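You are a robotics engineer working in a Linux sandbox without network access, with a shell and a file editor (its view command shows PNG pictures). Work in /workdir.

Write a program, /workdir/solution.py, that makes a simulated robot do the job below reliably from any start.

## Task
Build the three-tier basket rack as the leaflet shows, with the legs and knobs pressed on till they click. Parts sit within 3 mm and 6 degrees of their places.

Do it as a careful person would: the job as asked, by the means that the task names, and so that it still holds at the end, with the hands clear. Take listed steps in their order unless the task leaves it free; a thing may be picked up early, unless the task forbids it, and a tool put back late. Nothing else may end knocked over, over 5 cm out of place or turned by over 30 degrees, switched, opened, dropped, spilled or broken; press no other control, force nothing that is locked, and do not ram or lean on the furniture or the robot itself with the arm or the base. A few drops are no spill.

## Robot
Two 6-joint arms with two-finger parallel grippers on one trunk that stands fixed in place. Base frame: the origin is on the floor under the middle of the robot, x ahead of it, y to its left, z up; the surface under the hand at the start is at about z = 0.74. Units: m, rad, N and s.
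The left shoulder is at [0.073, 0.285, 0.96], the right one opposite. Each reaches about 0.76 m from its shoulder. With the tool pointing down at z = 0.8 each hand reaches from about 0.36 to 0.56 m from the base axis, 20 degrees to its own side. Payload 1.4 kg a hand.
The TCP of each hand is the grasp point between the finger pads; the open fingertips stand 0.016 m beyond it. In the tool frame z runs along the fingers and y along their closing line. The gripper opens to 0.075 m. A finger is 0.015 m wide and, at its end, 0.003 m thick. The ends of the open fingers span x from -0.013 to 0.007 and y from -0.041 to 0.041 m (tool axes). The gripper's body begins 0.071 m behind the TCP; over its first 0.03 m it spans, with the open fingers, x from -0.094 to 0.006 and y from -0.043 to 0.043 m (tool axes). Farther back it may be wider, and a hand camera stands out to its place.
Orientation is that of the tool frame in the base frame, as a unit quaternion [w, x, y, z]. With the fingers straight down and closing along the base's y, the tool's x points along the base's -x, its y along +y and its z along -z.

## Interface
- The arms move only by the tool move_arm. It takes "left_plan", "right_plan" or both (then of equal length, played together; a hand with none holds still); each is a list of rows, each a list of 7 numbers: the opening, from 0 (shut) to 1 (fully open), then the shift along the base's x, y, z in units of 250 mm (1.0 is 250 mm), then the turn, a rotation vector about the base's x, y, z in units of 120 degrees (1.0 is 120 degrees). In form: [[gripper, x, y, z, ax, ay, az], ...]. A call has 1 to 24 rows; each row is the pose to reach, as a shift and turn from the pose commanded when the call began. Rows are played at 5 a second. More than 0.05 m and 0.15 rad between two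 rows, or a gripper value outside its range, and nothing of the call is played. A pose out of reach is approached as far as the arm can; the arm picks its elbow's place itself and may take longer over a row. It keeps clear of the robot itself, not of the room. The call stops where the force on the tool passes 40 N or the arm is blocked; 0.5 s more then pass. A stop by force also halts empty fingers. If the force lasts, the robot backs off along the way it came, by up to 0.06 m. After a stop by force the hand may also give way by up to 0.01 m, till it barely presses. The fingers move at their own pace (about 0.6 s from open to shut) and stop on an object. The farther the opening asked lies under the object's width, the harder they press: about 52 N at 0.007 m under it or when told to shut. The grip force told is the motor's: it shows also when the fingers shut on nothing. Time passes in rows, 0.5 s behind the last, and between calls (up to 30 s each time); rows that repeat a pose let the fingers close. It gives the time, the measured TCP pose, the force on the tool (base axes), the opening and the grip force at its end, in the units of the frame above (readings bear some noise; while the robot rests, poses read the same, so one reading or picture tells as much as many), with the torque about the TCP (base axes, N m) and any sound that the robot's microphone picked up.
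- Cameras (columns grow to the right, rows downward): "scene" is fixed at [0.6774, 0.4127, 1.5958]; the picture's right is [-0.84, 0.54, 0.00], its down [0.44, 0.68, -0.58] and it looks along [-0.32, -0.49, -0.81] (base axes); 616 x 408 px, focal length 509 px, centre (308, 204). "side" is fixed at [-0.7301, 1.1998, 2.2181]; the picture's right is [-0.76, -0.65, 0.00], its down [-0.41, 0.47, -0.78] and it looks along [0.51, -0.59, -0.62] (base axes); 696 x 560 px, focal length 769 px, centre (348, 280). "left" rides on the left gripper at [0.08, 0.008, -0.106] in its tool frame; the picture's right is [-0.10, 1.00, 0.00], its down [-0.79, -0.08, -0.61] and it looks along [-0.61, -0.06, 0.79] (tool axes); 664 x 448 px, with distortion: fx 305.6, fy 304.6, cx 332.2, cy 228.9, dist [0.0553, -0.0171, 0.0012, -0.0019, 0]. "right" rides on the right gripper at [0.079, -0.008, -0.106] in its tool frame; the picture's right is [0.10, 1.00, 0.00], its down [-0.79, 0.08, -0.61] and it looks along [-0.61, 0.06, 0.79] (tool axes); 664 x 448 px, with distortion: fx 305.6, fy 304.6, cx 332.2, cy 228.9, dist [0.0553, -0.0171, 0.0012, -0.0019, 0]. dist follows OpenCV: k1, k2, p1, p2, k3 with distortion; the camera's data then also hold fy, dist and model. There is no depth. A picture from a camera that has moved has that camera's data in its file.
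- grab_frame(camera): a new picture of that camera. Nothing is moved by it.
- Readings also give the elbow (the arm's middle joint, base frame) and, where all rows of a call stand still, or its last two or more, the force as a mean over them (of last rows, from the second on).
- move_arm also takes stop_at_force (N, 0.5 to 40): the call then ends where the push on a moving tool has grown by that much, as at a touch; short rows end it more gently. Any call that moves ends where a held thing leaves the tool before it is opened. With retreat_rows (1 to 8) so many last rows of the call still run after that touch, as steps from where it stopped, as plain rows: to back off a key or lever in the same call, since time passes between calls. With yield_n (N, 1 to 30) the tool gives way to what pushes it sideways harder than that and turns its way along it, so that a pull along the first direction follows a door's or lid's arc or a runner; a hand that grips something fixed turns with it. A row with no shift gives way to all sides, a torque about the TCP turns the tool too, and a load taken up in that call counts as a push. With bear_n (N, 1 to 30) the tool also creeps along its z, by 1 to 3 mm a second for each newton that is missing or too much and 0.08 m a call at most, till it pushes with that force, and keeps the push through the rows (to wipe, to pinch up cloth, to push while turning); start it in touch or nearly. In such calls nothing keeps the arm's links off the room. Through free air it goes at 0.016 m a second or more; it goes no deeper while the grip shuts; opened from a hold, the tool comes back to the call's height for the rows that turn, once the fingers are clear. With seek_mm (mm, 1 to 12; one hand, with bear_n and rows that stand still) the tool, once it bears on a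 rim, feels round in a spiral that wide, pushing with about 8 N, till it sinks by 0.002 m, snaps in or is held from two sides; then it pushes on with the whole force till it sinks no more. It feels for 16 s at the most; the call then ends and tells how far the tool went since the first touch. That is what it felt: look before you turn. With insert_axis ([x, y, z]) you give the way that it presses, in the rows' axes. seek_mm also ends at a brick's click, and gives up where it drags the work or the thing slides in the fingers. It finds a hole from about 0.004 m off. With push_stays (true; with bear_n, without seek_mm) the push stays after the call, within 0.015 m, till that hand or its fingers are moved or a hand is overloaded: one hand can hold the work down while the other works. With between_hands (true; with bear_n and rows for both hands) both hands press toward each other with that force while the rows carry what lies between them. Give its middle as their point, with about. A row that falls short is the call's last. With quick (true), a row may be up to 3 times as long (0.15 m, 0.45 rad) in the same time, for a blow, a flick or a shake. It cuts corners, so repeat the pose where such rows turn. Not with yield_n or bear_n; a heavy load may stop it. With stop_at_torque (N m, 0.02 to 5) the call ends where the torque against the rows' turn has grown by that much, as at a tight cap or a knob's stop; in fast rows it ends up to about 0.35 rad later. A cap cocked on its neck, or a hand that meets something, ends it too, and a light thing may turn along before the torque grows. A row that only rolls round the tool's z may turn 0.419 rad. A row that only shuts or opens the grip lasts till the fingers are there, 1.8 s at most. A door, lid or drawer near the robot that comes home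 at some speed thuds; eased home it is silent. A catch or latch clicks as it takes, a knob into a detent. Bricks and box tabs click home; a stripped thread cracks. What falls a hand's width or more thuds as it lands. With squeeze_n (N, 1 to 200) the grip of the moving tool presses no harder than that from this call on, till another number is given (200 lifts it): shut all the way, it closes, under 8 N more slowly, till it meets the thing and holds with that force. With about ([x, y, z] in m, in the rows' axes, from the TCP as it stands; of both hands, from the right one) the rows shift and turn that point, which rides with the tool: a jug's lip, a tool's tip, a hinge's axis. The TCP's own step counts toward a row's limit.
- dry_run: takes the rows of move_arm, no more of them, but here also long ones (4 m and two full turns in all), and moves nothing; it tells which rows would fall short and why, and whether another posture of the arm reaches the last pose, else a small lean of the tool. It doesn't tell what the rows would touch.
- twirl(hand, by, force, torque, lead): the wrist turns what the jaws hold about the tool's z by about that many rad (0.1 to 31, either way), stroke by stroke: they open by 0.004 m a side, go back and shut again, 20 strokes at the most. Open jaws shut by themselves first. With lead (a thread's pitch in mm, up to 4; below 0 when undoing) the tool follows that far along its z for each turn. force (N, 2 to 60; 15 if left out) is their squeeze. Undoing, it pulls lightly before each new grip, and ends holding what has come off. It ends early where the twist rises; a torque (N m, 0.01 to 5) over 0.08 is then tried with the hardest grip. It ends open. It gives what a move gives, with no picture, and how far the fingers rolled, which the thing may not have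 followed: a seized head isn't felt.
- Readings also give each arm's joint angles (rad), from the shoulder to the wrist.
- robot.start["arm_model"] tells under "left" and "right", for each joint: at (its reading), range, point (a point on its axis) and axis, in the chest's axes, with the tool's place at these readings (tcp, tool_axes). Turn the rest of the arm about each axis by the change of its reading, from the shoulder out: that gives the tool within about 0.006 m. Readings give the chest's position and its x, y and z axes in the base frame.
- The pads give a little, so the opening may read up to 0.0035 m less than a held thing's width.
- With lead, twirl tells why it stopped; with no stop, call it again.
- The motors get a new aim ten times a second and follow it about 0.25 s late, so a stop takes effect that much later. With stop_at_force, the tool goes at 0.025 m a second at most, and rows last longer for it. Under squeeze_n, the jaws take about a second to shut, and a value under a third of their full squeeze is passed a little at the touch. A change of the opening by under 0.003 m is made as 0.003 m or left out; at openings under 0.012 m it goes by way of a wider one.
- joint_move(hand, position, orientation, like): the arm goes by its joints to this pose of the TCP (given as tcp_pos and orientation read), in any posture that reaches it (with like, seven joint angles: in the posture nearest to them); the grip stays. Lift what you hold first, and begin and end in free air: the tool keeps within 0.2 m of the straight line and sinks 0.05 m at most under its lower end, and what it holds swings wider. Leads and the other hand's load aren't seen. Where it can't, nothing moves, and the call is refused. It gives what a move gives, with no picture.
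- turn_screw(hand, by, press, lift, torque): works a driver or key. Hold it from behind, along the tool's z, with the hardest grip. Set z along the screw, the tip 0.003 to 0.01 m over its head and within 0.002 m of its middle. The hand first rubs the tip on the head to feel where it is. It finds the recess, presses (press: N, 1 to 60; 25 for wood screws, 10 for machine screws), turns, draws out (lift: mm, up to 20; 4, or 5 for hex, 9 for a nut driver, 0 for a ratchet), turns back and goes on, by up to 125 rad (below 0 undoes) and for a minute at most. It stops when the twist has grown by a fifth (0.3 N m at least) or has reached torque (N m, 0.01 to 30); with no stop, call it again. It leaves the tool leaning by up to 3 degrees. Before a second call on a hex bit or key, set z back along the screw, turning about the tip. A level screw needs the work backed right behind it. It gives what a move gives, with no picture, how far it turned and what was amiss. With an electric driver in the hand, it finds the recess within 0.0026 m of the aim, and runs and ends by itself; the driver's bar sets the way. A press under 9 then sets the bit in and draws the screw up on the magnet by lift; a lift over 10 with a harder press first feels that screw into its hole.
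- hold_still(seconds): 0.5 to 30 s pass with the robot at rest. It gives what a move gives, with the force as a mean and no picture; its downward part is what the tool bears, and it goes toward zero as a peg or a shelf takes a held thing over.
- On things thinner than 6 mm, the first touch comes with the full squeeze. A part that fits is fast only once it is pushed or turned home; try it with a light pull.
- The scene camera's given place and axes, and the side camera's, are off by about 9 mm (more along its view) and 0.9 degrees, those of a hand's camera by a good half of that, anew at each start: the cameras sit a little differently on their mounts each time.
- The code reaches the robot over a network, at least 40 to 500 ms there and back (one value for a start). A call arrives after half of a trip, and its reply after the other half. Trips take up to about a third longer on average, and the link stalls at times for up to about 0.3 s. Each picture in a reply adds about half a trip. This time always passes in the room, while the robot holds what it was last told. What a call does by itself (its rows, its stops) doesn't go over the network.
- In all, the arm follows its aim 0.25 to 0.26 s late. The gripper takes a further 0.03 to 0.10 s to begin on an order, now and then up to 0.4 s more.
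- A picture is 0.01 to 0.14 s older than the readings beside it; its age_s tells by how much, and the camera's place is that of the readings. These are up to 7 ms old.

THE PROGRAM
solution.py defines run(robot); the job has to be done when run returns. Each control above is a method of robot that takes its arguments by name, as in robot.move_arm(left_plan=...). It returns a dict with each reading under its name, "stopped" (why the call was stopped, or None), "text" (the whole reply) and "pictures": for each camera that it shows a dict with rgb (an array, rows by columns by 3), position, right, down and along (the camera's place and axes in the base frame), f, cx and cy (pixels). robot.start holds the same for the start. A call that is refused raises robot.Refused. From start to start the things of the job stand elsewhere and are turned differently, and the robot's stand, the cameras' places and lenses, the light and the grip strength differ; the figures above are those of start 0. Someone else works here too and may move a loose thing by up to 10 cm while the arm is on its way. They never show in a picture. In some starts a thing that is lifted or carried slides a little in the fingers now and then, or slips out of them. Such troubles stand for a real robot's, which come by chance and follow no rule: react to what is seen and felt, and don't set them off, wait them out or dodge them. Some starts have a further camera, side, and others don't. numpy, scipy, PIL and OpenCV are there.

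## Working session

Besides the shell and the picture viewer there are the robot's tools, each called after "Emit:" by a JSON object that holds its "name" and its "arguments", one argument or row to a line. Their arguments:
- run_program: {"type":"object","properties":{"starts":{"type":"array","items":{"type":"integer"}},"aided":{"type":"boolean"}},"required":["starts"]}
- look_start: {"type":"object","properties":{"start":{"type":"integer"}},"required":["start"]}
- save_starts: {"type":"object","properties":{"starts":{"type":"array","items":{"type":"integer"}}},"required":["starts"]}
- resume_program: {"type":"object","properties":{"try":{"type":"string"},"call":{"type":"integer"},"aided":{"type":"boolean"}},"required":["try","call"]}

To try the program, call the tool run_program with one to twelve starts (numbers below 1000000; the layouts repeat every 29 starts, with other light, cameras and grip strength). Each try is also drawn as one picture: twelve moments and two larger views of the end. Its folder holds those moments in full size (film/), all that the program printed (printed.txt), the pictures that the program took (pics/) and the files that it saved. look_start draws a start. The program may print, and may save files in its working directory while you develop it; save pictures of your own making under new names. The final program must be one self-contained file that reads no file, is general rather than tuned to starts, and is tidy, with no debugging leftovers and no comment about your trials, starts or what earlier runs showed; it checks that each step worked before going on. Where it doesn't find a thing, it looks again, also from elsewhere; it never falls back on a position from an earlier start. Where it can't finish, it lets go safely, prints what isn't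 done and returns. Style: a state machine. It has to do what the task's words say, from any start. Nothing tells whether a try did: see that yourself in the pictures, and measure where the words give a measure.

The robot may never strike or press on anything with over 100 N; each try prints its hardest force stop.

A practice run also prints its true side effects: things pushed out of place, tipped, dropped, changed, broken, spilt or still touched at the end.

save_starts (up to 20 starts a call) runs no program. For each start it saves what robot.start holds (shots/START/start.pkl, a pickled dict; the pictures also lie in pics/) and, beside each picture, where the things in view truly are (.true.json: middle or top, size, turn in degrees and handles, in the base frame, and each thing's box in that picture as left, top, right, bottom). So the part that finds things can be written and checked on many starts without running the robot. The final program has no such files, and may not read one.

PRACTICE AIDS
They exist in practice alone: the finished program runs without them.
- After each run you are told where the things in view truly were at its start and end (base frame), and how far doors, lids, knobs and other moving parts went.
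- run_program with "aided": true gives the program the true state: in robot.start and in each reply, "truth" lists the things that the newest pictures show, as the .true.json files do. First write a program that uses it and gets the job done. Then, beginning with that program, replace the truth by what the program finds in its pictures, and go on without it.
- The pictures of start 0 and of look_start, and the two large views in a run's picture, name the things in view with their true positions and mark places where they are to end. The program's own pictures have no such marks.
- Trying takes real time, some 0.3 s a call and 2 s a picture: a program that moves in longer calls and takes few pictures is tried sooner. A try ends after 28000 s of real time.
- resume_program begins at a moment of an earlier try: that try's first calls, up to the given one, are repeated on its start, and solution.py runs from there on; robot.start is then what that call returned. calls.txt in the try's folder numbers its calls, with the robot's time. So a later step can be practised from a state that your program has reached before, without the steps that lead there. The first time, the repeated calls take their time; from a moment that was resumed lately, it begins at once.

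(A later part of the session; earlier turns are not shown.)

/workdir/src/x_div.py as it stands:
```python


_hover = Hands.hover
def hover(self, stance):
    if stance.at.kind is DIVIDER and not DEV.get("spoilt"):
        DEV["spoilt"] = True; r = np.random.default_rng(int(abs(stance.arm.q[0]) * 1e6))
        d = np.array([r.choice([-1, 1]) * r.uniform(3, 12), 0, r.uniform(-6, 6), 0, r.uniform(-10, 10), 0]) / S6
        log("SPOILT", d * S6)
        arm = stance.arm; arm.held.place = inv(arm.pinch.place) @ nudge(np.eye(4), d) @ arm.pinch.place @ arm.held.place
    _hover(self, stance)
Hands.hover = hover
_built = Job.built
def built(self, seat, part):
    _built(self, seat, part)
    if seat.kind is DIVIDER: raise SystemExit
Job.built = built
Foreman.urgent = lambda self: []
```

Emit:
{"name": "run_program", "arguments": {
  "starts": [1,2,4,6,7,10]
}}

```text
start 1: the program ran to its end; ended at 443 s after 182 calls; force stops 0; side effects: none; picture: runs/026_start1/film.png
truly, at the start (base frame, m): rack basket middle [0.508, -0.19, 0.767], turned -91.0 degrees; basket divider middle [0.368, -0.484, 0.771], turned -101.0 degrees; rack basket middle [0.638, 0.073, 0.767], turned 96.0 degrees; basket divider middle [0.403, -0.491, 0.771], turned -101.0 degrees; rack basket middle [0.682, -0.556, 0.767], turned -145.0 degrees; basket divider middle [0.439, -0.498, 0.771], turned -101.0 degrees; cutlery cup middle [0.545, -0.378, 0.762], turned -41.0 degrees; cutlery cup middle [0.632, -0.229, 0.762], turned 122.0 degrees; rack leg middle [0.468, 0.213, 0.75], turned -174.0 degrees; rack leg middle [0.643, 0.234, 0.75], turned -107.0 degrees; rack leg middle [0.346, 0.088, 0.75], turned -129.0 degrees; rack leg middle [0.315, -0.049, 0.75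], turned 97.0 degrees; rack leg middle [0.382, -0.106, 0.75], turned -166.0 degrees; rack leg middle [0.624, -0.088, 0.75], turned -116.0 degrees; rack leg middle [0.401, 0.018, 0.75], turned -13.0 degrees; rack leg middle [0.475, 0.111, 0.75], turned -29.0 degrees
truly, at the end (base frame, m): rack basket middle [0.493, -0.047, 0.767], turned -84.0 degrees; basket divider middle [0.493, -0.047, 0.769], turned -174.0 degrees; rack basket middle [0.638, 0.073, 0.767], turned 96.0 degrees; basket divider middle [0.405, -0.491, 0.771], turned -101.0 degrees; rack basket middle [0.682, -0.556, 0.767], turned -145.0 degrees; basket divider middle [0.44, -0.498, 0.771], turned -101.0 degrees; cutlery cup middle [0.545, -0.378, 0.762], turned -41.0 degrees; cutlery cup middle [0.632, -0.229, 0.762], turned 122.0 degrees; rack leg middle [0.468, 0.213, 0.75], turned -174.0 degrees; rack leg middle [0.643, 0.234, 0.75], turned -107.0 degrees; rack leg middle [0.346, 0.088, 0.75], turned -129.0 degrees; rack leg middle [0.315, -0.049, 0.75], turned 97.0 degrees; rack leg middle [0.384, -0.257, 0.75], turned -174.0 degrees; rack leg middle [0.624, -0.088, 0.75], turned -116.0 degrees; rack leg middle [0.485, -0.397, 0.75], turned 11.0 degrees; rack leg middle [0.475, 0.111, 0.75], turned -29.0 degrees
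the green basket isn't where it was
the divider has slid in the fingers
the divider has slid in the fingers
calls 182 sim 442.4 cpu 25 real 686

start 2: the program ran to its end; ended at 272 s after 125 calls; force stops 0; side effects: none; picture: runs/026_start2/film.png
truly, at the start (base frame, m): rack basket middle [0.457, -0.136, 0.767], turned 88.0 degrees; basket divider middle [0.345, -0.47, 0.771], turned -82.0 degrees; rack basket middle [0.512, 0.221, 0.767], turned 94.0 degrees; basket divider middle [0.381, -0.464, 0.771], turned -82.0 degrees; rack basket middle [0.643, -0.442, 0.767], turned 49.0 degrees; basket divider middle [0.417, -0.459, 0.771], turned -82.0 degrees; cutlery cup middle [0.463, 0.047, 0.762], turned 32.0 degrees; cutlery cup middle [0.316, -0.223, 0.762], turned 80.0 degrees; rack leg middle [0.291, 0.3, 0.75], turned -146.0 degrees; rack leg middle [0.325, 0.192, 0.75], turned 83.0 degrees; rack leg middle [0.324, -0.042, 0.75], turned -29.0 degrees; rack leg middle [0.342, 0.094, 0.75], turned 143.0 degrees; rack leg middle [0.442, 0.391, 0.75], turned 96.0 degrees; rack leg middle [0.253, 0.183, 0.75], turned -140.0 degrees; rack leg middle [0.326, -0.118, 0.75], turned 150.0 degrees; rack leg middle [0.638, -0.135, 0.75], turned 3.0 degrees
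truly, at the end (base frame, m): rack basket middle [0.483, -0.043, 0.767], turned 90.0 degrees; basket divider middle [0.484, -0.042, 0.769], turned 0.0 degrees; rack basket middle [0.512, 0.221, 0.767], turned 94.0 degrees; basket divider middle [0.381, -0.464, 0.771], turned -81.0 degrees; rack basket middle [0.643, -0.442, 0.767], turned 49.0 degrees; basket divider middle [0.417, -0.459, 0.771], turned -81.0 degrees; cutlery cup middle [0.553, -0.307, 0.762], turned -101.0 degrees; cutlery cup middle [0.316, -0.223, 0.762], turned 80.0 degrees; rack leg middle [0.291, 0.3, 0.75], turned -146.0 degrees; rack leg middle [0.325, 0.192, 0.75], turned 83.0 degrees; rack leg middle [0.324, -0.042, 0.75], turned -29.0 degrees; rack leg middle [0.342, 0.094, 0.75], turned 143.0 degrees; rack leg middle [0.442, 0.391, 0.75], turned 96.0 degrees; rack leg middle [0.253, 0.183, 0.75], turned -140.0 degrees; rack leg middle [0.326, -0.118, 0.75], turned 150.0 degrees; rack leg middle [0.638, -0.135, 0.75], turned 3.0 degrees
the divider has slid in the fingers
calls 125 sim 271.6 cpu 28 real 372

start 4: the program ran to its end; ended at 295 s after 134 calls; force stops 0; side effects: none; picture: runs/026_start4/film.png
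truly, at the start (base frame, m): rack basket middle [0.46, -0.1, 0.767], turned -90.0 degrees; basket divider middle [0.283, -0.438, 0.771], turned -77.0 degrees; rack basket middle [0.573, 0.165, 0.767], turned -72.0 degrees; basket divider middle [0.318, -0.43, 0.771], turned -77.0 degrees; rack basket middle [0.663, -0.413, 0.767], turned 54.0 degrees; basket divider middle [0.354, -0.422, 0.771], turned -77.0 degrees; cutlery cup middle [0.274, -0.048, 0.762], turned -44.0 degrees; cutlery cup middle [0.422, 0.048, 0.762], turned -91.0 degrees; rack leg middle [0.452, 0.322, 0.75], turned 142.0 degrees; rack leg middle [0.368, 0.026, 0.75], turned -102.0 degrees; rack leg middle [0.401, 0.23, 0.75], turned 162.0 degrees; rack leg middle [0.43, 0.132, 0.75], turned 75.0 degrees; rack leg middle [0.329, 0.049, 0.75], turned 64.0 degrees; rack leg middle [0.322, 0.116, 0.75], turned 27.0 degrees; rack leg middle [0.345, -0.123, 0.75], turned -101.0 degrees; rack leg middle [0.263, 0.201, 0.75], turned 28.0 degrees
truly, at the end (base frame, m): rack basket middle [0.477, -0.069, 0.767], turned -90.0 degrees; basket divider middle [0.283, -0.438, 0.771], turned -77.0 degrees; rack basket middle [0.573, 0.165, 0.767], turned -72.0 degrees; basket divider middle [0.318, -0.43, 0.771], turned -77.0 degrees; rack basket middle [0.663, -0.413, 0.767], turned 54.0 degrees; basket divider middle [0.478, -0.069, 0.769], turned 0.0 degrees; cutlery cup middle [0.274, -0.048, 0.762], turned -44.0 degrees; cutlery cup middle [0.415, -0.306, 0.762], turned -40.0 degrees; rack leg middle [0.452, 0.322, 0.75], turned 142.0 degrees; rack leg middle [0.368, 0.026, 0.75], turned -102.0 degrees; rack leg middle [0.401, 0.23, 0.75], turned 162.0 degrees; rack leg middle [0.43, 0.132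, 0.75], turned 75.0 degrees; rack leg middle [0.329, 0.049, 0.75], turned 64.0 degrees; rack leg middle [0.322, 0.116, 0.75], turned 27.0 degrees; rack leg middle [0.345, -0.123, 0.75], turned -101.0 degrees; rack leg middle [0.263, 0.201, 0.75], turned 28.0 degrees
no white divider can be found
the divider has slid in the fingers
calls 134 sim 294.6 cpu 33 real 404

start 6: the program ran to its end; ended at 292 s after 132 calls; force stops 0; side effects: none; picture: runs/026_start6/film.png
truly, at the start (base frame, m): rack basket middle [0.51, -0.2, 0.767], turned -90.0 degrees; basket divider middle [0.328, -0.517, 0.771], turned -92.0 degrees; rack basket middle [0.607, 0.028, 0.767], turned -96.0 degrees; basket divider middle [0.364, -0.519, 0.771], turned -92.0 degrees; rack basket middle [0.514, -0.548, 0.767], turned 91.0 degrees; basket divider middle [0.4, -0.52, 0.771], turned -92.0 degrees; cutlery cup middle [0.495, 0.186, 0.762], turned 81.0 degrees; cutlery cup middle [0.65, -0.398, 0.762], turned -34.0 degrees; rack leg middle [0.309, -0.099, 0.75], turned 82.0 degrees; rack leg middle [0.459, -0.038, 0.75], turned 33.0 degrees; rack leg middle [0.419, 0.134, 0.75], turned -59.0 degrees; rack leg middle [0.378, 0.053, 0.75], turned -176.0 degrees; rack leg middle [0.549, 0.191, 0.75], turned -90.0 degrees; rack leg middle [0.362, 0.217, 0.75], turned -78.0 degrees; rack leg middle [0.385, -0.046, 0.75], turned 7.0 degrees; rack leg middle [0.383, -0.282, 0.75], turned -53.0 degrees
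truly, at the end (base frame, m): rack basket middle [0.43, -0.072, 0.767], turned -90.0 degrees; basket divider middle [0.429, -0.072, 0.769], turned 0.0 degrees; rack basket middle [0.607, 0.028, 0.767], turned -96.0 degrees; basket divider middle [0.364, -0.519, 0.771], turned -92.0 degrees; rack basket middle [0.514, -0.548, 0.767], turned 91.0 degrees; basket divider middle [0.4, -0.52, 0.771], turned -92.0 degrees; cutlery cup middle [0.495, 0.186, 0.762], turned 81.0 degrees; cutlery cup middle [0.65, -0.398, 0.762], turned -34.0 degrees; rack leg middle [0.309, -0.099, 0.75], turned 82.0 degrees; rack leg middle [0.35, -0.362, 0.75], turned -144.0 degrees; rack leg middle [0.419, 0.134, 0.75], turned -59.0 degrees; rack leg middle [0.378, 0.053, 0.75], turned -176.0 degrees; rack leg middle [0.549, 0.191, 0.75], turned -90.0 degrees; rack leg middle [0.362, 0.217, 0.75], turned -78.0 degrees; rack leg middle [0.378, 0.309, 0.75], turned 93.0 degrees; rack leg middle [0.383, -0.282, 0.75], turned -53.0 degrees
calls 132 sim 291.6 cpu 34 real 418

start 7: the program ran to its end; ended at 439 s after 210 calls; force stops 0; side effects: none; picture: runs/026_start7/film.png
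truly, at the start (base frame, m): rack basket middle [0.495, -0.077, 0.767], turned -92.0 degrees; basket divider middle [0.275, -0.368, 0.771], turned -97.0 degrees; rack basket middle [0.635, 0.245, 0.767], turned -18.0 degrees; basket divider middle [0.311, -0.373, 0.771], turned -97.0 degrees; rack basket middle [0.576, -0.34, 0.767], turned -68.0 degrees; basket divider middle [0.347, -0.377, 0.771], turned -97.0 degrees; cutlery cup middle [0.495, 0.074, 0.762], turned -172.0 degrees; cutlery cup middle [0.347, -0.114, 0.762], turned -106.0 degrees; rack leg middle [0.268, 0.226, 0.75], turned 138.0 degrees; rack leg middle [0.312, 0.325, 0.75], turned 6.0 degrees; rack leg middle [0.323, 0.104, 0.75], turned 103.0 degrees; rack leg middle [0.609, 0.001, 0.75], turned 12.0 degrees; rack leg middle [0.276, 0.038, 0.75], turned -87.0 degrees; rack leg middle [0.437, 0.163, 0.75], turned 87.0 degrees; rack leg middle [0.34, 0.216, 0.75], turned 70.0 degrees; rack leg middle [0.438, 0.336, 0.75], turned 69.0 degrees
truly, at the end (base frame, m): rack basket middle [0.473, -0.073, 0.767], turned -82.0 degrees; basket divider middle [0.275, -0.368, 0.771], turned -97.0 degrees; rack basket middle [0.635, 0.245, 0.767], turned -18.0 degrees; basket divider middle [0.473, -0.073, 0.769], turned 8.0 degrees; rack basket middle [0.576, -0.34, 0.767], turned -68.0 degrees; basket divider middle [0.347, -0.377, 0.771], turned -97.0 degrees; cutlery cup middle [0.495, 0.074, 0.762], turned -172.0 degrees; cutlery cup middle [0.347, -0.114, 0.762], turned -106.0 degrees; rack leg middle [0.268, 0.226, 0.75], turned 138.0 degrees; rack leg middle [0.312, 0.325, 0.75], turned 6.0 degrees; rack leg middle [0.323, 0.104, 0.75], turned 103.0 degrees; rack leg middle [0.609, 0.001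, 0.75], turned 12.0 degrees; rack leg middle [0.276, 0.038, 0.75], turned -87.0 degrees; rack leg middle [0.437, 0.163, 0.75], turned 87.0 degrees; rack leg middle [0.34, 0.216, 0.75], turned 70.0 degrees; rack leg middle [0.438, 0.336, 0.75], turned 69.0 degrees
the green basket isn't where it was
the green basket isn't where it was
the green basket isn't where it was
the green basket isn't where it was
the green basket isn't where it was
the green basket isn't where it was
calls 210 sim 438.9 cpu 28 real 766

start 10: the program ran to its end; ended at 235 s after 102 calls; force stops 0; side effects: none; picture: runs/026_start10/film.png
truly, at the start (base frame, m): rack basket middle [0.527, -0.052, 0.767], turned -89.0 degrees; basket divider middle [0.342, -0.374, 0.771], turned -96.0 degrees; rack basket middle [0.48, 0.409, 0.767], turned 93.0 degrees; basket divider middle [0.378, -0.378, 0.771], turned -96.0 degrees; rack basket middle [0.644, -0.328, 0.767], turned 86.0 degrees; basket divider middle [0.414, -0.382, 0.771], turned -96.0 degrees; cutlery cup middle [0.327, 0.001, 0.762], turned -122.0 degrees; cutlery cup middle [0.67, 0.1, 0.762], turned -99.0 degrees; rack leg middle [0.342, 0.339, 0.75], turned -144.0 degrees; rack leg middle [0.331, 0.156, 0.75], turned 5.0 degrees; rack leg middle [0.43, -0.23, 0.75], turned -67.0 degrees; rack leg middle [0.47, 0.089, 0.75], turned -130.0 degrees; rack leg middle [0.547, 0.114, 0.75], turned -140.0 degrees; rack leg middle [0.369, 0.417, 0.75], turned -91.0 degrees; rack leg middle [0.416, 0.241, 0.75], turned -112.0 degrees; rack leg middle [0.489, 0.198, 0.75], turned -142.0 degrees
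truly, at the end (base frame, m): rack basket middle [0.455, -0.028, 0.767], turned -90.0 degrees; basket divider middle [0.454, -0.028, 0.769], turned 0.0 degrees; rack basket middle [0.48, 0.409, 0.767], turned 93.0 degrees; basket divider middle [0.378, -0.378, 0.771], turned -96.0 degrees; rack basket middle [0.644, -0.328, 0.767], turned 86.0 degrees; basket divider middle [0.414, -0.382, 0.771], turned -96.0 degrees; cutlery cup middle [0.327, 0.001, 0.762], turned -122.0 degrees; cutlery cup middle [0.67, 0.1, 0.762], turned -99.0 degrees; rack leg middle [0.342, 0.339, 0.75], turned -144.0 degrees; rack leg middle [0.331, 0.156, 0.75], turned 5.0 degrees; rack leg middle [0.43, -0.23, 0.75], turned -67.0 degrees; rack leg middle [0.511, -0.332, 0.75], turned -169.0 degrees; rack leg middle [0.547, 0.114, 0.75], turned -140.0 degrees; rack leg middle [0.369, 0.417, 0.75], turned -91.0 degrees; rack leg middle [0.416, 0.241, 0.75], turned -112.0 degrees; rack leg middle [0.489, 0.198, 0.75], turned -142.0 degrees
the divider has slid in the fingers
calls 102 sim 234.5 cpu 22 real 342
```

```bash
cd /workdir; mv src/x_div.py old_x/; for s in 1 2 4 6 7 10; do echo == $s; grep -E "SPOILT|ACROSS|across rack|PRINT" runs/026_start$s/log.txt | cut -c1-200; done
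```

```text
== 1
[77 192s 20c] SPOILT [ 4.18  0.   -2.61  0.    7.66  0.  ]
[94 235s 20c]   across rack 0.7255083179297597 0.8431048720066059
[94 235s 20c]   held divider ACROSS shown 0.83 score 0.52 edges 0.84 [-2.06  0.03  1.08  0.17 -9.07  0.23]
[107 266s 21c] PRINT the green basket isn't where it was
[131 323s 22c]   across rack 0.6825842696629213 0.8511979823455234
[131 323s 22c]   held divider ACROSS shown 0.86 score 0.68 edges 0.98 [ -0.85  -0.06   1.25   0.44 -11.25   0.44]
[131 323s 22c] PRINT the divider has slid in the fingers
[167 411s 24c]   across rack 0.498046875 0.8604797979797979
[167 411s 24c]   held divider ACROSS shown 0.86 score 0.42 edges 0.78 [ 6.56 -0.15  2.76  0.57 14.66  0.32]
[168 414s 24c] PRINT the divider has slid in the fingers
== 2
[90 205s 26c] SPOILT [6.31 0.   0.1  0.   7.7  0.  ]
[111 250s 27c]   across rack 0.6785009861932939 0.9104477611940298
[111 250s 27c]   held divider ACROSS shown 0.87 score 0.89 edges 0.84 [-6.04  0.03 -0.98  0.08 -8.11 -0.1 ]
[111 250s 27c] PRINT the divider has slid in the fingers
== 4
[84 196s 29c] PRINT no white divider can be found
[97 225s 31c] SPOILT [11.57  0.    0.79  0.    4.03  0.  ]
[116 264s 32c]   across rack 0.7951582867783985 0.7501812907904278
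[116 264s 32c]   held divider ACROSS shown 0.86 score 0.70 edges 0.85 [-11.57   0.    -2.43   0.07  -4.15   0.2 ]
[116 264s 32c] PRINT the divider has slid in the fingers
== 6
[92 213s 32c] SPOILT [ 6.63  0.    1.67  0.   -4.53  0.  ]
[113 256s 33c]   across rack 0.6845018450184502 0.8004494382022471
[113 256s 33c]   held divider ACROSS shown 0.86 score 0.67 edges 0.84 [-6.23  0.04 -1.61 -0.41  4.37 -0.09]
== 7
[69 156s 20c] SPOILT [-3.38  0.   -1.83  0.    6.29  0.  ]
[84 188s 21c] PRINT the green basket isn't where it was
[101 224s 22c] PRINT the green basket isn't where it was
[118 259s 23c] PRINT the green basket isn't where it was
[135 294s 24c] PRINT the green basket isn't where it was
[154 332s 25c] PRINT the green basket isn't where it was
[175 373s 26c] PRINT the green basket isn't where it was
[198 422s 27c]   across rack 0.6639757820383451 0.8452492944496708
[198 422s 27c]   held divider ACROSS shown 0.84 score 0.68 edges 0.83 [ 4.24  0.06  4.63  0.02  1.08 -0.05]
== 10
[74 175s 21c] SPOILT [-7.07  0.   -5.14  0.    9.31  0.  ]
[91 215s 22c]   across rack 0.7916287534121929 0.8415730337078651
[91 215s 22c]   held divider ACROSS shown 0.85 score 0.80 edges 0.86 [ 6.93  0.04  5.85 -0.26 -9.17 -0.01]
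[92 218s 22c] PRINT the divider has slid in the fingers
```

```bash
cd /workdir; cat src/m_job.py
```

```text
# ---------------------------------------------------------------- choosing what to do

AWKWARD = 4.3


def footprint_gap(place, points):
    """How far, seen from above, the nearest of the points lies outside a basket at this pose."""
    outside = np.abs(apply(inv(place), points)[:, :2]) - BASKET.shape.high[:2]
    return np.linalg.norm(np.maximum(outside, 0), axis=1).min()


def floor_points(kind):
    """Points that fill a kind of part as seen from above."""
    xs, ys = (np.linspace(low, high, int((high - low) / 0.02) + 2) for low, high in zip(kind.shape.low[:2], kind.shape.high[:2]))
    return np.vstack([kind.skin, [(x, y, kind.shape.middle[2]) for x in xs for y in ys]])


def cheapest(options):
    return min(filter(None, options), key=lambda option: option.cost, default=None)


def first(options):
    return next(filter(None, options), None)


class Foreman:
    """Chooses the site, the next part and the way to move it."""

    def __init__(self, world, planner, scout):
        self.world, self.planner, self.scout = world, planner, scout
        self.steps = leaflet()
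        self.site = self.steps[0][0]
        self.failures, self.stuck, self.reserved = [], [], []
        self.costs = {}
        self.area = None

    def open_seats(self):
        return [seat for step in self.steps for seat in step if not seat.part]

    def step(self):
        """The open seats of the first step that has any, the farthest from the robot first."""
        step = first([seat for seat in step if not seat.part] for step in self.steps) or []
        return sorted(step, key=lambda seat: -seat.world()[0, 3])

    def supply(self):
        """The parts that would do for this step."""
        seat = self.step()[0]
        return [part for part in self.scout.sure(seat.kind, seat.colour) if not part.built]

    def loose_parts(self):
        return [part for part in self.world.parts if not part.built and part.kind is not HOLDER]

    def on_site(self):
        """The parts that keep the first basket off the site."""
        return [part for part in self.loose_parts() if not self.site.part and part.colour != self.site.colour
                and footprint_gap(self.site.world(), apply(part.world(), floor_points(part.kind))) < 0.012]

    def choose_site(self):
        """Where both arms can reach all of the rack, with little in the way."""
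        green = self.supply()[0]
        others = [(part, apply(part.world(), floor_points(part.kind))) for part in self.world.parts if part is not green]

        def cost(place):
            x, y = place[:2, 3]
            total = ((x - 0.435) / 0.04) ** 4 + ((y + 0.02) / 0.07) ** 4 + (wrap(yaw_of(place) - 90 * DEG, math.pi) / (14 * DEG)) ** 2
            for part, points in others:
                room = footprint_gap(place, points)
                if part.kind is HOLDER:
                    total += max(0.1 - room, 0) * 40 + 100 * (room < 0.03)
                else:
                    total += (50 if part in self.stuck else 6 if part.kind is BASKET else 1) * (room < 0.015) + 0.4 * (room < 0.035)
            points = apply(place, floor_points(BASKET))
            return total + 30 * (~self.world.bare(points)).mean() + 2000 * max(self.world.near + 0.018 - points[:, 0].min(), 0)

        options = [flat_pose(x, y, TABLE, yaw * DEG) for x in np.arange(0.39, 0.505, 0.01) for y in np.arange(-0.15, 0.11, 0.015)
                   for yaw in (80, 90, 100)]
        self.site.place = min(options, key=cost)
        if self.area is None:
            kit = np.vstack([points for _, points in others] + [apply(place, BASKET.skin) for place in (green.place, self.site.place)])
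            self.area = ConvexHull(kit[:, :2]).equations

    def ranked(self, stances, at):
        """The stances at a part or seat, the best first; those like one that has failed are disliked."""
        for stance in stances:
            stance.at = at
            stance.cost += sum(math.exp(-(size_of(gap(stance.tool, failed.tool)) / 0.03) ** 2)
                               for failed in self.failures if failed.arm is stance.arm)
        return sorted(stances, key=lambda stance: stance.cost)

    def takes(self, part, place=None, skip=()):
        place = part.world() if place is None else place
        return self.ranked([stance for arm in self.world.arms for stance in self.planner.stances(
            arm, part.kind.grasps, place @ part.kind.spins, lift_of(part), [part, *skip])], part)

    def strokes(self, part, skip):
        return self.ranked([stroke for arm in self.world.arms for stroke in self.planner.strokes(arm, part, skip)], part)

    def puts(self, seat, skip, takes=None):
        """The stances at a seat; with takes, only those with their grasps."""
        stances = []
        for arm in self.world.arms:
            grasps = seat.kind.grasps + ([arm.grasp] if arm.held else [])
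            if takes is not None:
                grasps = list(dict.fromkeys(take.grasp for take in takes if take.arm is arm))
            if grasps:
                stances += self.planner.stances(arm, grasps, seat.world() @ seat.kind.spins, seat.rise, skip, bool(seat.parent),
                                                PRESSES[1] * seat.clicks)
        return self.ranked(stances, seat)

    def ways(self, part, seats=()):
        """The takes of a part, or else the strokes, if no loose part were in the way and these seats were filled."""
        self.world.ghosts, skip = [seat.ghost for seat in seats], self.loose_parts()
        ways = self.takes(part, skip=skip)
        if part.parent is None and (not ways or ways[0].cost > 4):
            ways = sorted(ways + self.strokes(part, skip), key=lambda way: way.cost)
        self.world.ghosts = []
        return ways

    def effort(self, part, seats=(), shift=np.zeros(3)):
        """The cost of the best of these ways, if the part lay a little aside."""
        place, part.place = part.place, pose(shift) @ part.place
        key = (part.middle() // 0.005).tobytes(), (self.site.place // 0.01).tobytes(), len(self.open_seats()) - len(seats)
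        if key not in self.costs:
            self.costs[key] = min([way.cost + 3 * isinstance(way, Stroke) for way in self.ways(part, seats)] + [99])
        part.place = place
        return self.costs[key]

    def before(self, part):
        """The open seats that are filled before the last such part is needed, and the open seats of that part's step."""
        seats = self.open_seats()
        last = max((k for k, seat in enumerate(seats) if seat.takes(part)), default=-1)
        return seats[:last], next([seat for seat in step if not seat.part] for step in self.steps if seats[last] in step)

    def urgent(self):
        """The parts that are too far to be gripped, or that the rack is about to shut off or nearly so."""
        found = []
        for part in self.loose_parts():
            if part in self.scout.sure(part.kind, part.colour):
                now, seats = self.effort(part), self.before(part)[0] if part in self.supply() else self.step()
                behind = self.steps[2][0].part and footprint_gap(self.site.place, part.middle()[None]) < 0.2 and part.moves < 2
                shifts = [np.zeros(3), *ring(0, 0, 0, 0.012, 4)][:5 if behind else 1]
                if now > 4 and self.site.part or any(self.effort(part, seats, shift) > max(2.5, now + 0.8) for shift in shifts):
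                    found.append(part)
        return sorted(found, key=lambda part: (part in self.supply(), self.effort(part)))

    def next_seats(self):
        """The far seats of this step, but for those where a part would be in the way."""
        step = self.step()
        return [seat for seat in step if seat.world()[0, 3] > step[0].world()[0, 3] - 0.06 and not self.on_site()
                and all(way.clearance(seat.kind.shape, seat.world()) > 4 * MM for way in self.reserved)]

    def bring(self, takes):
        """The best plan that takes a part straight to one of the next seats."""
        takes = [take for take in takes if take.at in self.supply()]
        skip = [take.at for take in takes[:1] if take.at is take.arm.held or not self.site.part]
        return cheapest(self.planner.connect(seat.kind, takes, self.puts(seat, skip), skip) for seat in self.next_seats() if takes)

    def deliver(self, takes):
        """The same; but where that is awkward, a plan that lays the part where it can be taken better."""
        plan = self.bring(takes)
        part = plan.take.at if plan else first(take.at for take in takes if take.at in self.supply())
        if not part or part.kind is DIVIDER or not self.next_seats() or plan and (plan.cost < AWKWARD or part.moves > 2):
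            return plan
        takes = [take for take in takes if take.at is part]
        return self.set_aside(part, takes, [], self.next_seats(), plan.cost + 2 if plan else 20, np.inf) or plan

    def spots(self, part, rest, teams):
        """Free places for a part on the bench, among the kit and near an arm of each team, with their costs; the best first."""
        centres = np.vstack([RANDOM.uniform([0.26, -0.55], [0.62, 0.5], (1000, 2)), RANDOM.normal(part.middle()[:2], 0.08, (500, 2))])
        places = poses(np.insert(centres, 2, TABLE, 1), turns(RANDOM.uniform(0, 2 * math.pi, len(centres)), 2)) @ rest
        points = floor_points(part.kind) @ np.swapaxes(places[:, :3, :3], 1, 2) + places[:, None, :3, 3]
        points[..., 2] = TABLE + 0.012
        others = cKDTree(np.vstack([apply(other.world(), floor_points(other.kind))[:, :2]
                                    for other in self.world.standing() if other is not part]))
        ok = self.world.bare(points).all(1) & (points[..., 0].min(1) > self.world.near + 0.025)
        ok &= others.query(places[:, :2, 3])[0] > 0.016
        tried, spots = [failed.place[:3, 3] for failed in self.failures if isinstance(failed.at, Seat)], []
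        for place, own in zip(places[ok], points[ok]):
            room, off_site = others.query(own[:, :2])[0].min() - 0.008, footprint_gap(self.site.world(), own)
            if room < 0.008 or off_site < 0.03 or any(np.linalg.norm(place[:3, 3] - at) < part.shape.radius for at in tried):
                continue
            room, dirty = min(room, self.world.foreign(own).min() - 0.01), ~self.world.clean(own)
            outside = (own[:, :2] @ self.area[:, :2].T + self.area[:, 2]).max(1)
            if room > 0.008 and outside.max() < 0.1 and not (dirty & (outside > 0)).any():
                reach = max(min(np.linalg.norm((place[:3, 3] - arm.foot)[:2]) for arm in arms) for arms in teams if arms)
                spots.append((0.02 / min(room, 0.04) + 0.05 / min(off_site, 0.1) + 2 * off_site + 25 * max(outside.max(), 0)
                              + ((reach - 0.36) / 0.2) ** 2 + 10 * dirty.mean() ** 0.5, place))
        spots.sort(key=lambda spot: spot[0])
        return (spot for spot in spots if all(way.clearance(part.shape, spot[1]) > 8 * MM for way in self.reserved))

    def set_aside(self, part, takes, filled, seats, least=np.inf, fine=5):
        """A plan, cheaper than least, that lays a part on a free spot. When some seats have been filled, it must be
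        possible to take it there; there is a fine unless it can then go straight to one of the other seats."""
        kind, best = part.kind, None
        ghosts = self.world.ghosts = [seat.ghost for seat in filled]
        later = [put for seat in seats for put in self.puts(seat, self.loose_parts() + [part, seat.ghost])]
        self.world.ghosts = []
        for arm in dict.fromkeys(put.arm for put in later):
            for count, (cost, place) in enumerate(self.spots(part, kind.rests[0], [{take.arm for take in takes}, [arm]])):
                if count > (30 if best else 150) or cost + (3.5 if count < 10 else 5.5) > least:
                    break
                plan = self.planner.connect(kind, takes, self.puts(Seat(kind, part.colour, place), [part], takes), [part], False)
                if plan and cost + plan.cost < least:
                    self.world.ghosts = ghosts
                    again = self.takes(part, place)
                    self.world.ghosts = []
                    then = self.planner.connect(kind, again, later, [part], False)
                    cost += plan.cost + (then.cost if then else again[0].cost + fine if again else np.inf)
                    if cost < least:
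                        best, least = plan, cost
        log("aside", kind.name, least)
        return best

    def put_down(self, holding):
        """A plan that leaves a held part on the bench anyhow."""
        part, kind = holding.at, holding.at.kind
        for rest in kind.rests[:1 if kind is BASKET else None] + [kind.resting(holding.place[:3, :3])]:
            for _, place in itertools.islice(self.spots(part, rest, [[holding.arm]]), 100):
                puts = self.puts(Seat(kind, part.colour, place), [part], [holding])
                if puts:
                    return Plan(holding, puts[0])
        return None

    def blockers(self, way):
        return [part for part in self.loose_parts() if part is not way.at and way.clearance(part.shape, part.world()) < 4 * MM]

    def move(self, part):
        """A plan that takes a part toward its seat if it is due, or else to a better spot."""
        takes = [take for take in self.takes(part) if take.cost < self.effort(part) + 2]
        plan = self.deliver(takes)
        if takes and not plan and part.kind is not DIVIDER and part.moves < 5:
            plan = self.set_aside(part, takes, *self.before(part))
        return plan

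    def rake(self, part, leeway):
        """A plan that rakes a far part nearer, with a stroke not much worse than if no loose part were in the way."""
        if part.parent or self.effort(part) < 2.5:
            return None
        least = min([stroke.cost for stroke in self.strokes(part, self.loose_parts())] + [99])
        return first(Plan(stroke) for stroke in self.strokes(part, [part]) if stroke.cost < least + leeway)

    def clear_way(self, part, depth):
        """A plan that moves a part that keeps the hands from this one."""
        ways = {}
        for way in self.ways(part):
            ways.setdefault(tuple(self.blockers(way)), way)
        costs = {key: way.cost + sum(3 if other.kind is BASKET else 1.5 for other in key) for key, way in ways.items() if key}
        for key in sorted(costs, key=costs.get)[:4]:
            self.reserved.append(ways[key])
            plan = first(self.shift(other, depth - 1) for other in key if all(other is not way.at for way in self.reserved))
            self.reserved.pop()
            if plan:
                return plan
        return None

    def shift(self, part, depth=2):
        return self.move(part) or self.rake(part, 0.8) or depth and self.clear_way(part, depth) or self.rake(part, 9)

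    def clear_site(self):
        """A plan that takes a part off the site. Where none of them can be moved, another site is chosen."""
        for _ in range(3):
            parts = sorted(self.on_site(), key=lambda part: (part.kind is not BASKET, self.effort(part)))
            plan = first(self.shift(part) for part in parts)
            if plan or not parts:
                return plan
            self.stuck += parts
            self.choose_site()
        return None

    def plan(self):
        """The next move of a part, or None."""
        supply = sorted(self.supply(), key=self.effort)
        return (first(self.shift(part) for part in self.urgent()) or self.clear_site()
                or self.deliver(sorted((take for part in supply for take in self.takes(part)), key=lambda take: take.cost))
                or first(self.shift(part) for part in supply))

    def replan(self, holding, persist):
        """What to do with a part that is in the hand: go on to its seat, or lay it down to take it anew."""
        part, plan = holding.at, self.bring([holding])
        if plan and (part.kind is DIVIDER or persist and part.kind.firm(holding.grasp) and plan.cost < AWKWARD):
            return plan
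        return self.set_aside(part, [holding], *self.before(part)) or self.put_down(holding) or plan


# ---------------------------------------------------------------- the state machine

PATIENCE = 15


class Job:
    """Each state is a method that returns the next state."""

    def __init__(self, robot):
        self.rig = Rig(robot)
        self.world = World(self.rig.arms)
        planner = Planner(self.world)
        self.mover = Mover(self.rig, planner)
        self.scout = Scout(self.rig, self.world, self.mover)
        self.hands = Hands(self.rig, self.world, planner, self.mover, self.scout)
        self.foreman = Foreman(self.world, planner, self.scout)
        self.plan = self.stance = self.trouble = None
        self.mated = False
        self.looks = self.troubles = self.detours = 0

    def run(self, state):
        while state:
            checkpoint(self, state)
            try:
                state = state()
            except Trouble as trouble:
                print(trouble)
                self.trouble, self.troubles = trouble, self.troubles + 1
                state = self.recover if self.troubles < PATIENCE else self.give_up

    def holder(self):
        return next((arm for arm in self.rig.arms if arm.held), None)

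    def survey(self):
        self.scout.survey()
        self.looks = 12
        return self.decide

    def search(self):
        log("missing", [(k.name, c) for k, c in self.scout.missing()])
        self.looks -= 1
        self.scout.search()
        return self.decide

    def decide(self):
        seat, self.stance, self.trouble = first(self.foreman.step()), None, None
        if self.holder():
            self.plan = self.foreman.replan(self.hands.holding(self.holder()), self.troubles % 3 > 0)
            if not self.plan:
                return self.give_up
            describe(self.plan)
            return self.hand_over if self.plan.give else self.put
        if not seat:
            return self.finish
        if self.looks > 0 and self.scout.missing():
            return self.search
        if not self.foreman.supply():
            self.looks = 5
            raise Trouble(f"no {seat.colour} {seat.kind.name} can be found")
        if seat is self.foreman.site and (self.troubles or not self.detours):
            self.foreman.choose_site()
            log("site", self.foreman.site.place[:2, 3], yaw_of(self.foreman.site.place) / DEG)
        self.plan = self.foreman.plan() if self.detours < 2 * PATIENCE else None
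        if not self.plan:
            self.scout.doubt(self.foreman.supply()[0])
            self.looks = 4
            raise Trouble(f"there is no way to bring a {seat.colour} {seat.kind.name} to its place")
        describe(self.plan)
        return self.take if self.plan.put else self.rake

    def rake(self):
        self.stance, self.looks, self.detours = self.plan.take, max(self.looks, 4), self.detours + 1
        self.hands.rake(self.stance)
        return self.decide

    def take(self):
        self.stance = self.plan.take
        self.hands.take(self.stance)
        return self.hand_over if self.plan.give else self.put

    def hand_over(self):
        self.stance = None
        self.hands.hand_over(self.plan.give, self.plan.receive)
        return self.put

    def put(self):
        self.stance = self.plan.put
        arm, part, seat = self.stance.arm, self.plan.take.at, self.stance.at
        if seat.parent:
            self.hands.mate(self.stance)
            self.stance, self.mated = None, True
            if seat.clicks:
                self.built(seat, part)
            self.hands.let_go(arm)
            return self.check
        self.hands.lay(self.stance)
        self.detours, part.moves = self.detours + 1, part.moves + 1
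        if seat is self.foreman.site:
            seat.place = BASKET.level(part.place, seat.place)
            self.built(seat, part)
        return self.decide

    def check(self):
        """A part that clicked is home; any other must be seen on its seat."""
        arm, part, seat = self.plan.put.arm, self.plan.take.at, self.plan.put.at
        for attempt in range(3 * (not seat.part)):
            if attempt or self.trouble:
                self.scout.face(arm, seat.ghost)
            seated = self.hands.check(arm, part, seat)
            if seated:
                self.built(seat, part)
            if seated is not None:
                break
        self.mated = False
        if not seat.part:
            self.foreman.failures.append(self.plan.put)
            if seated is None:
                self.scout.forget(part)
            raise Trouble(f"the {seat.kind.name} isn't on its seat")
        return self.decide

    def built(self, seat, part):
        seat.part, part.built, part.parent, part.place = part, True, seat, np.eye(4)
        self.troubles = self.detours = 0
        self.foreman.failures.clear()

    def recover(self):
        trouble, self.looks = self.trouble, max(self.looks, 8)
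        if not self.world.parts:
            return self.survey
        if isinstance(trouble, Slipped):
            self.scout.forget(trouble.part)
            self.mover.glide(trouble.arm, raised(trouble.arm.node.place, 0.03))
        elif isinstance(trouble, Lost):
            arm = self.plan.put.arm
            self.mover.glide(arm, raised(arm.node.place, 0.03))
            self.mover.park(arm)
            self.scout.refind(self.plan.put.at.parent)
        elif self.stance:
            self.foreman.failures.append(self.stance)
            if isinstance(trouble, Stopped) and self.stance.at in self.foreman.loose_parts() and not self.holder():
                self.scout.doubt(self.stance.at)
        return self.check if self.mated else self.decide

    def give_up(self):
        """Lay down what is held, if there is a place for it."""
        plan = self.holder() and self.foreman.put_down(self.hands.holding(self.holder()))
        try:
            if plan:
                self.hands.lay(plan.put)
        except Trouble as trouble:
            print(trouble)
        return self.finish

    def finish(self):
        for arm in self.rig.arms:
            try:
                if arm.held:
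                    self.world.remove(arm.held)
                    self.hands.let_go(arm)
                self.mover.park(arm)
            except Trouble as trouble:
                print(trouble)
        undone = [f"{seat.colour} {seat.kind.name}" for seat in self.foreman.open_seats()]
        print("Not done: " + ", ".join(undone) if undone else "The rack is built.")


def run(robot):
    job = Job(robot)
    job.run(job.survey)
```

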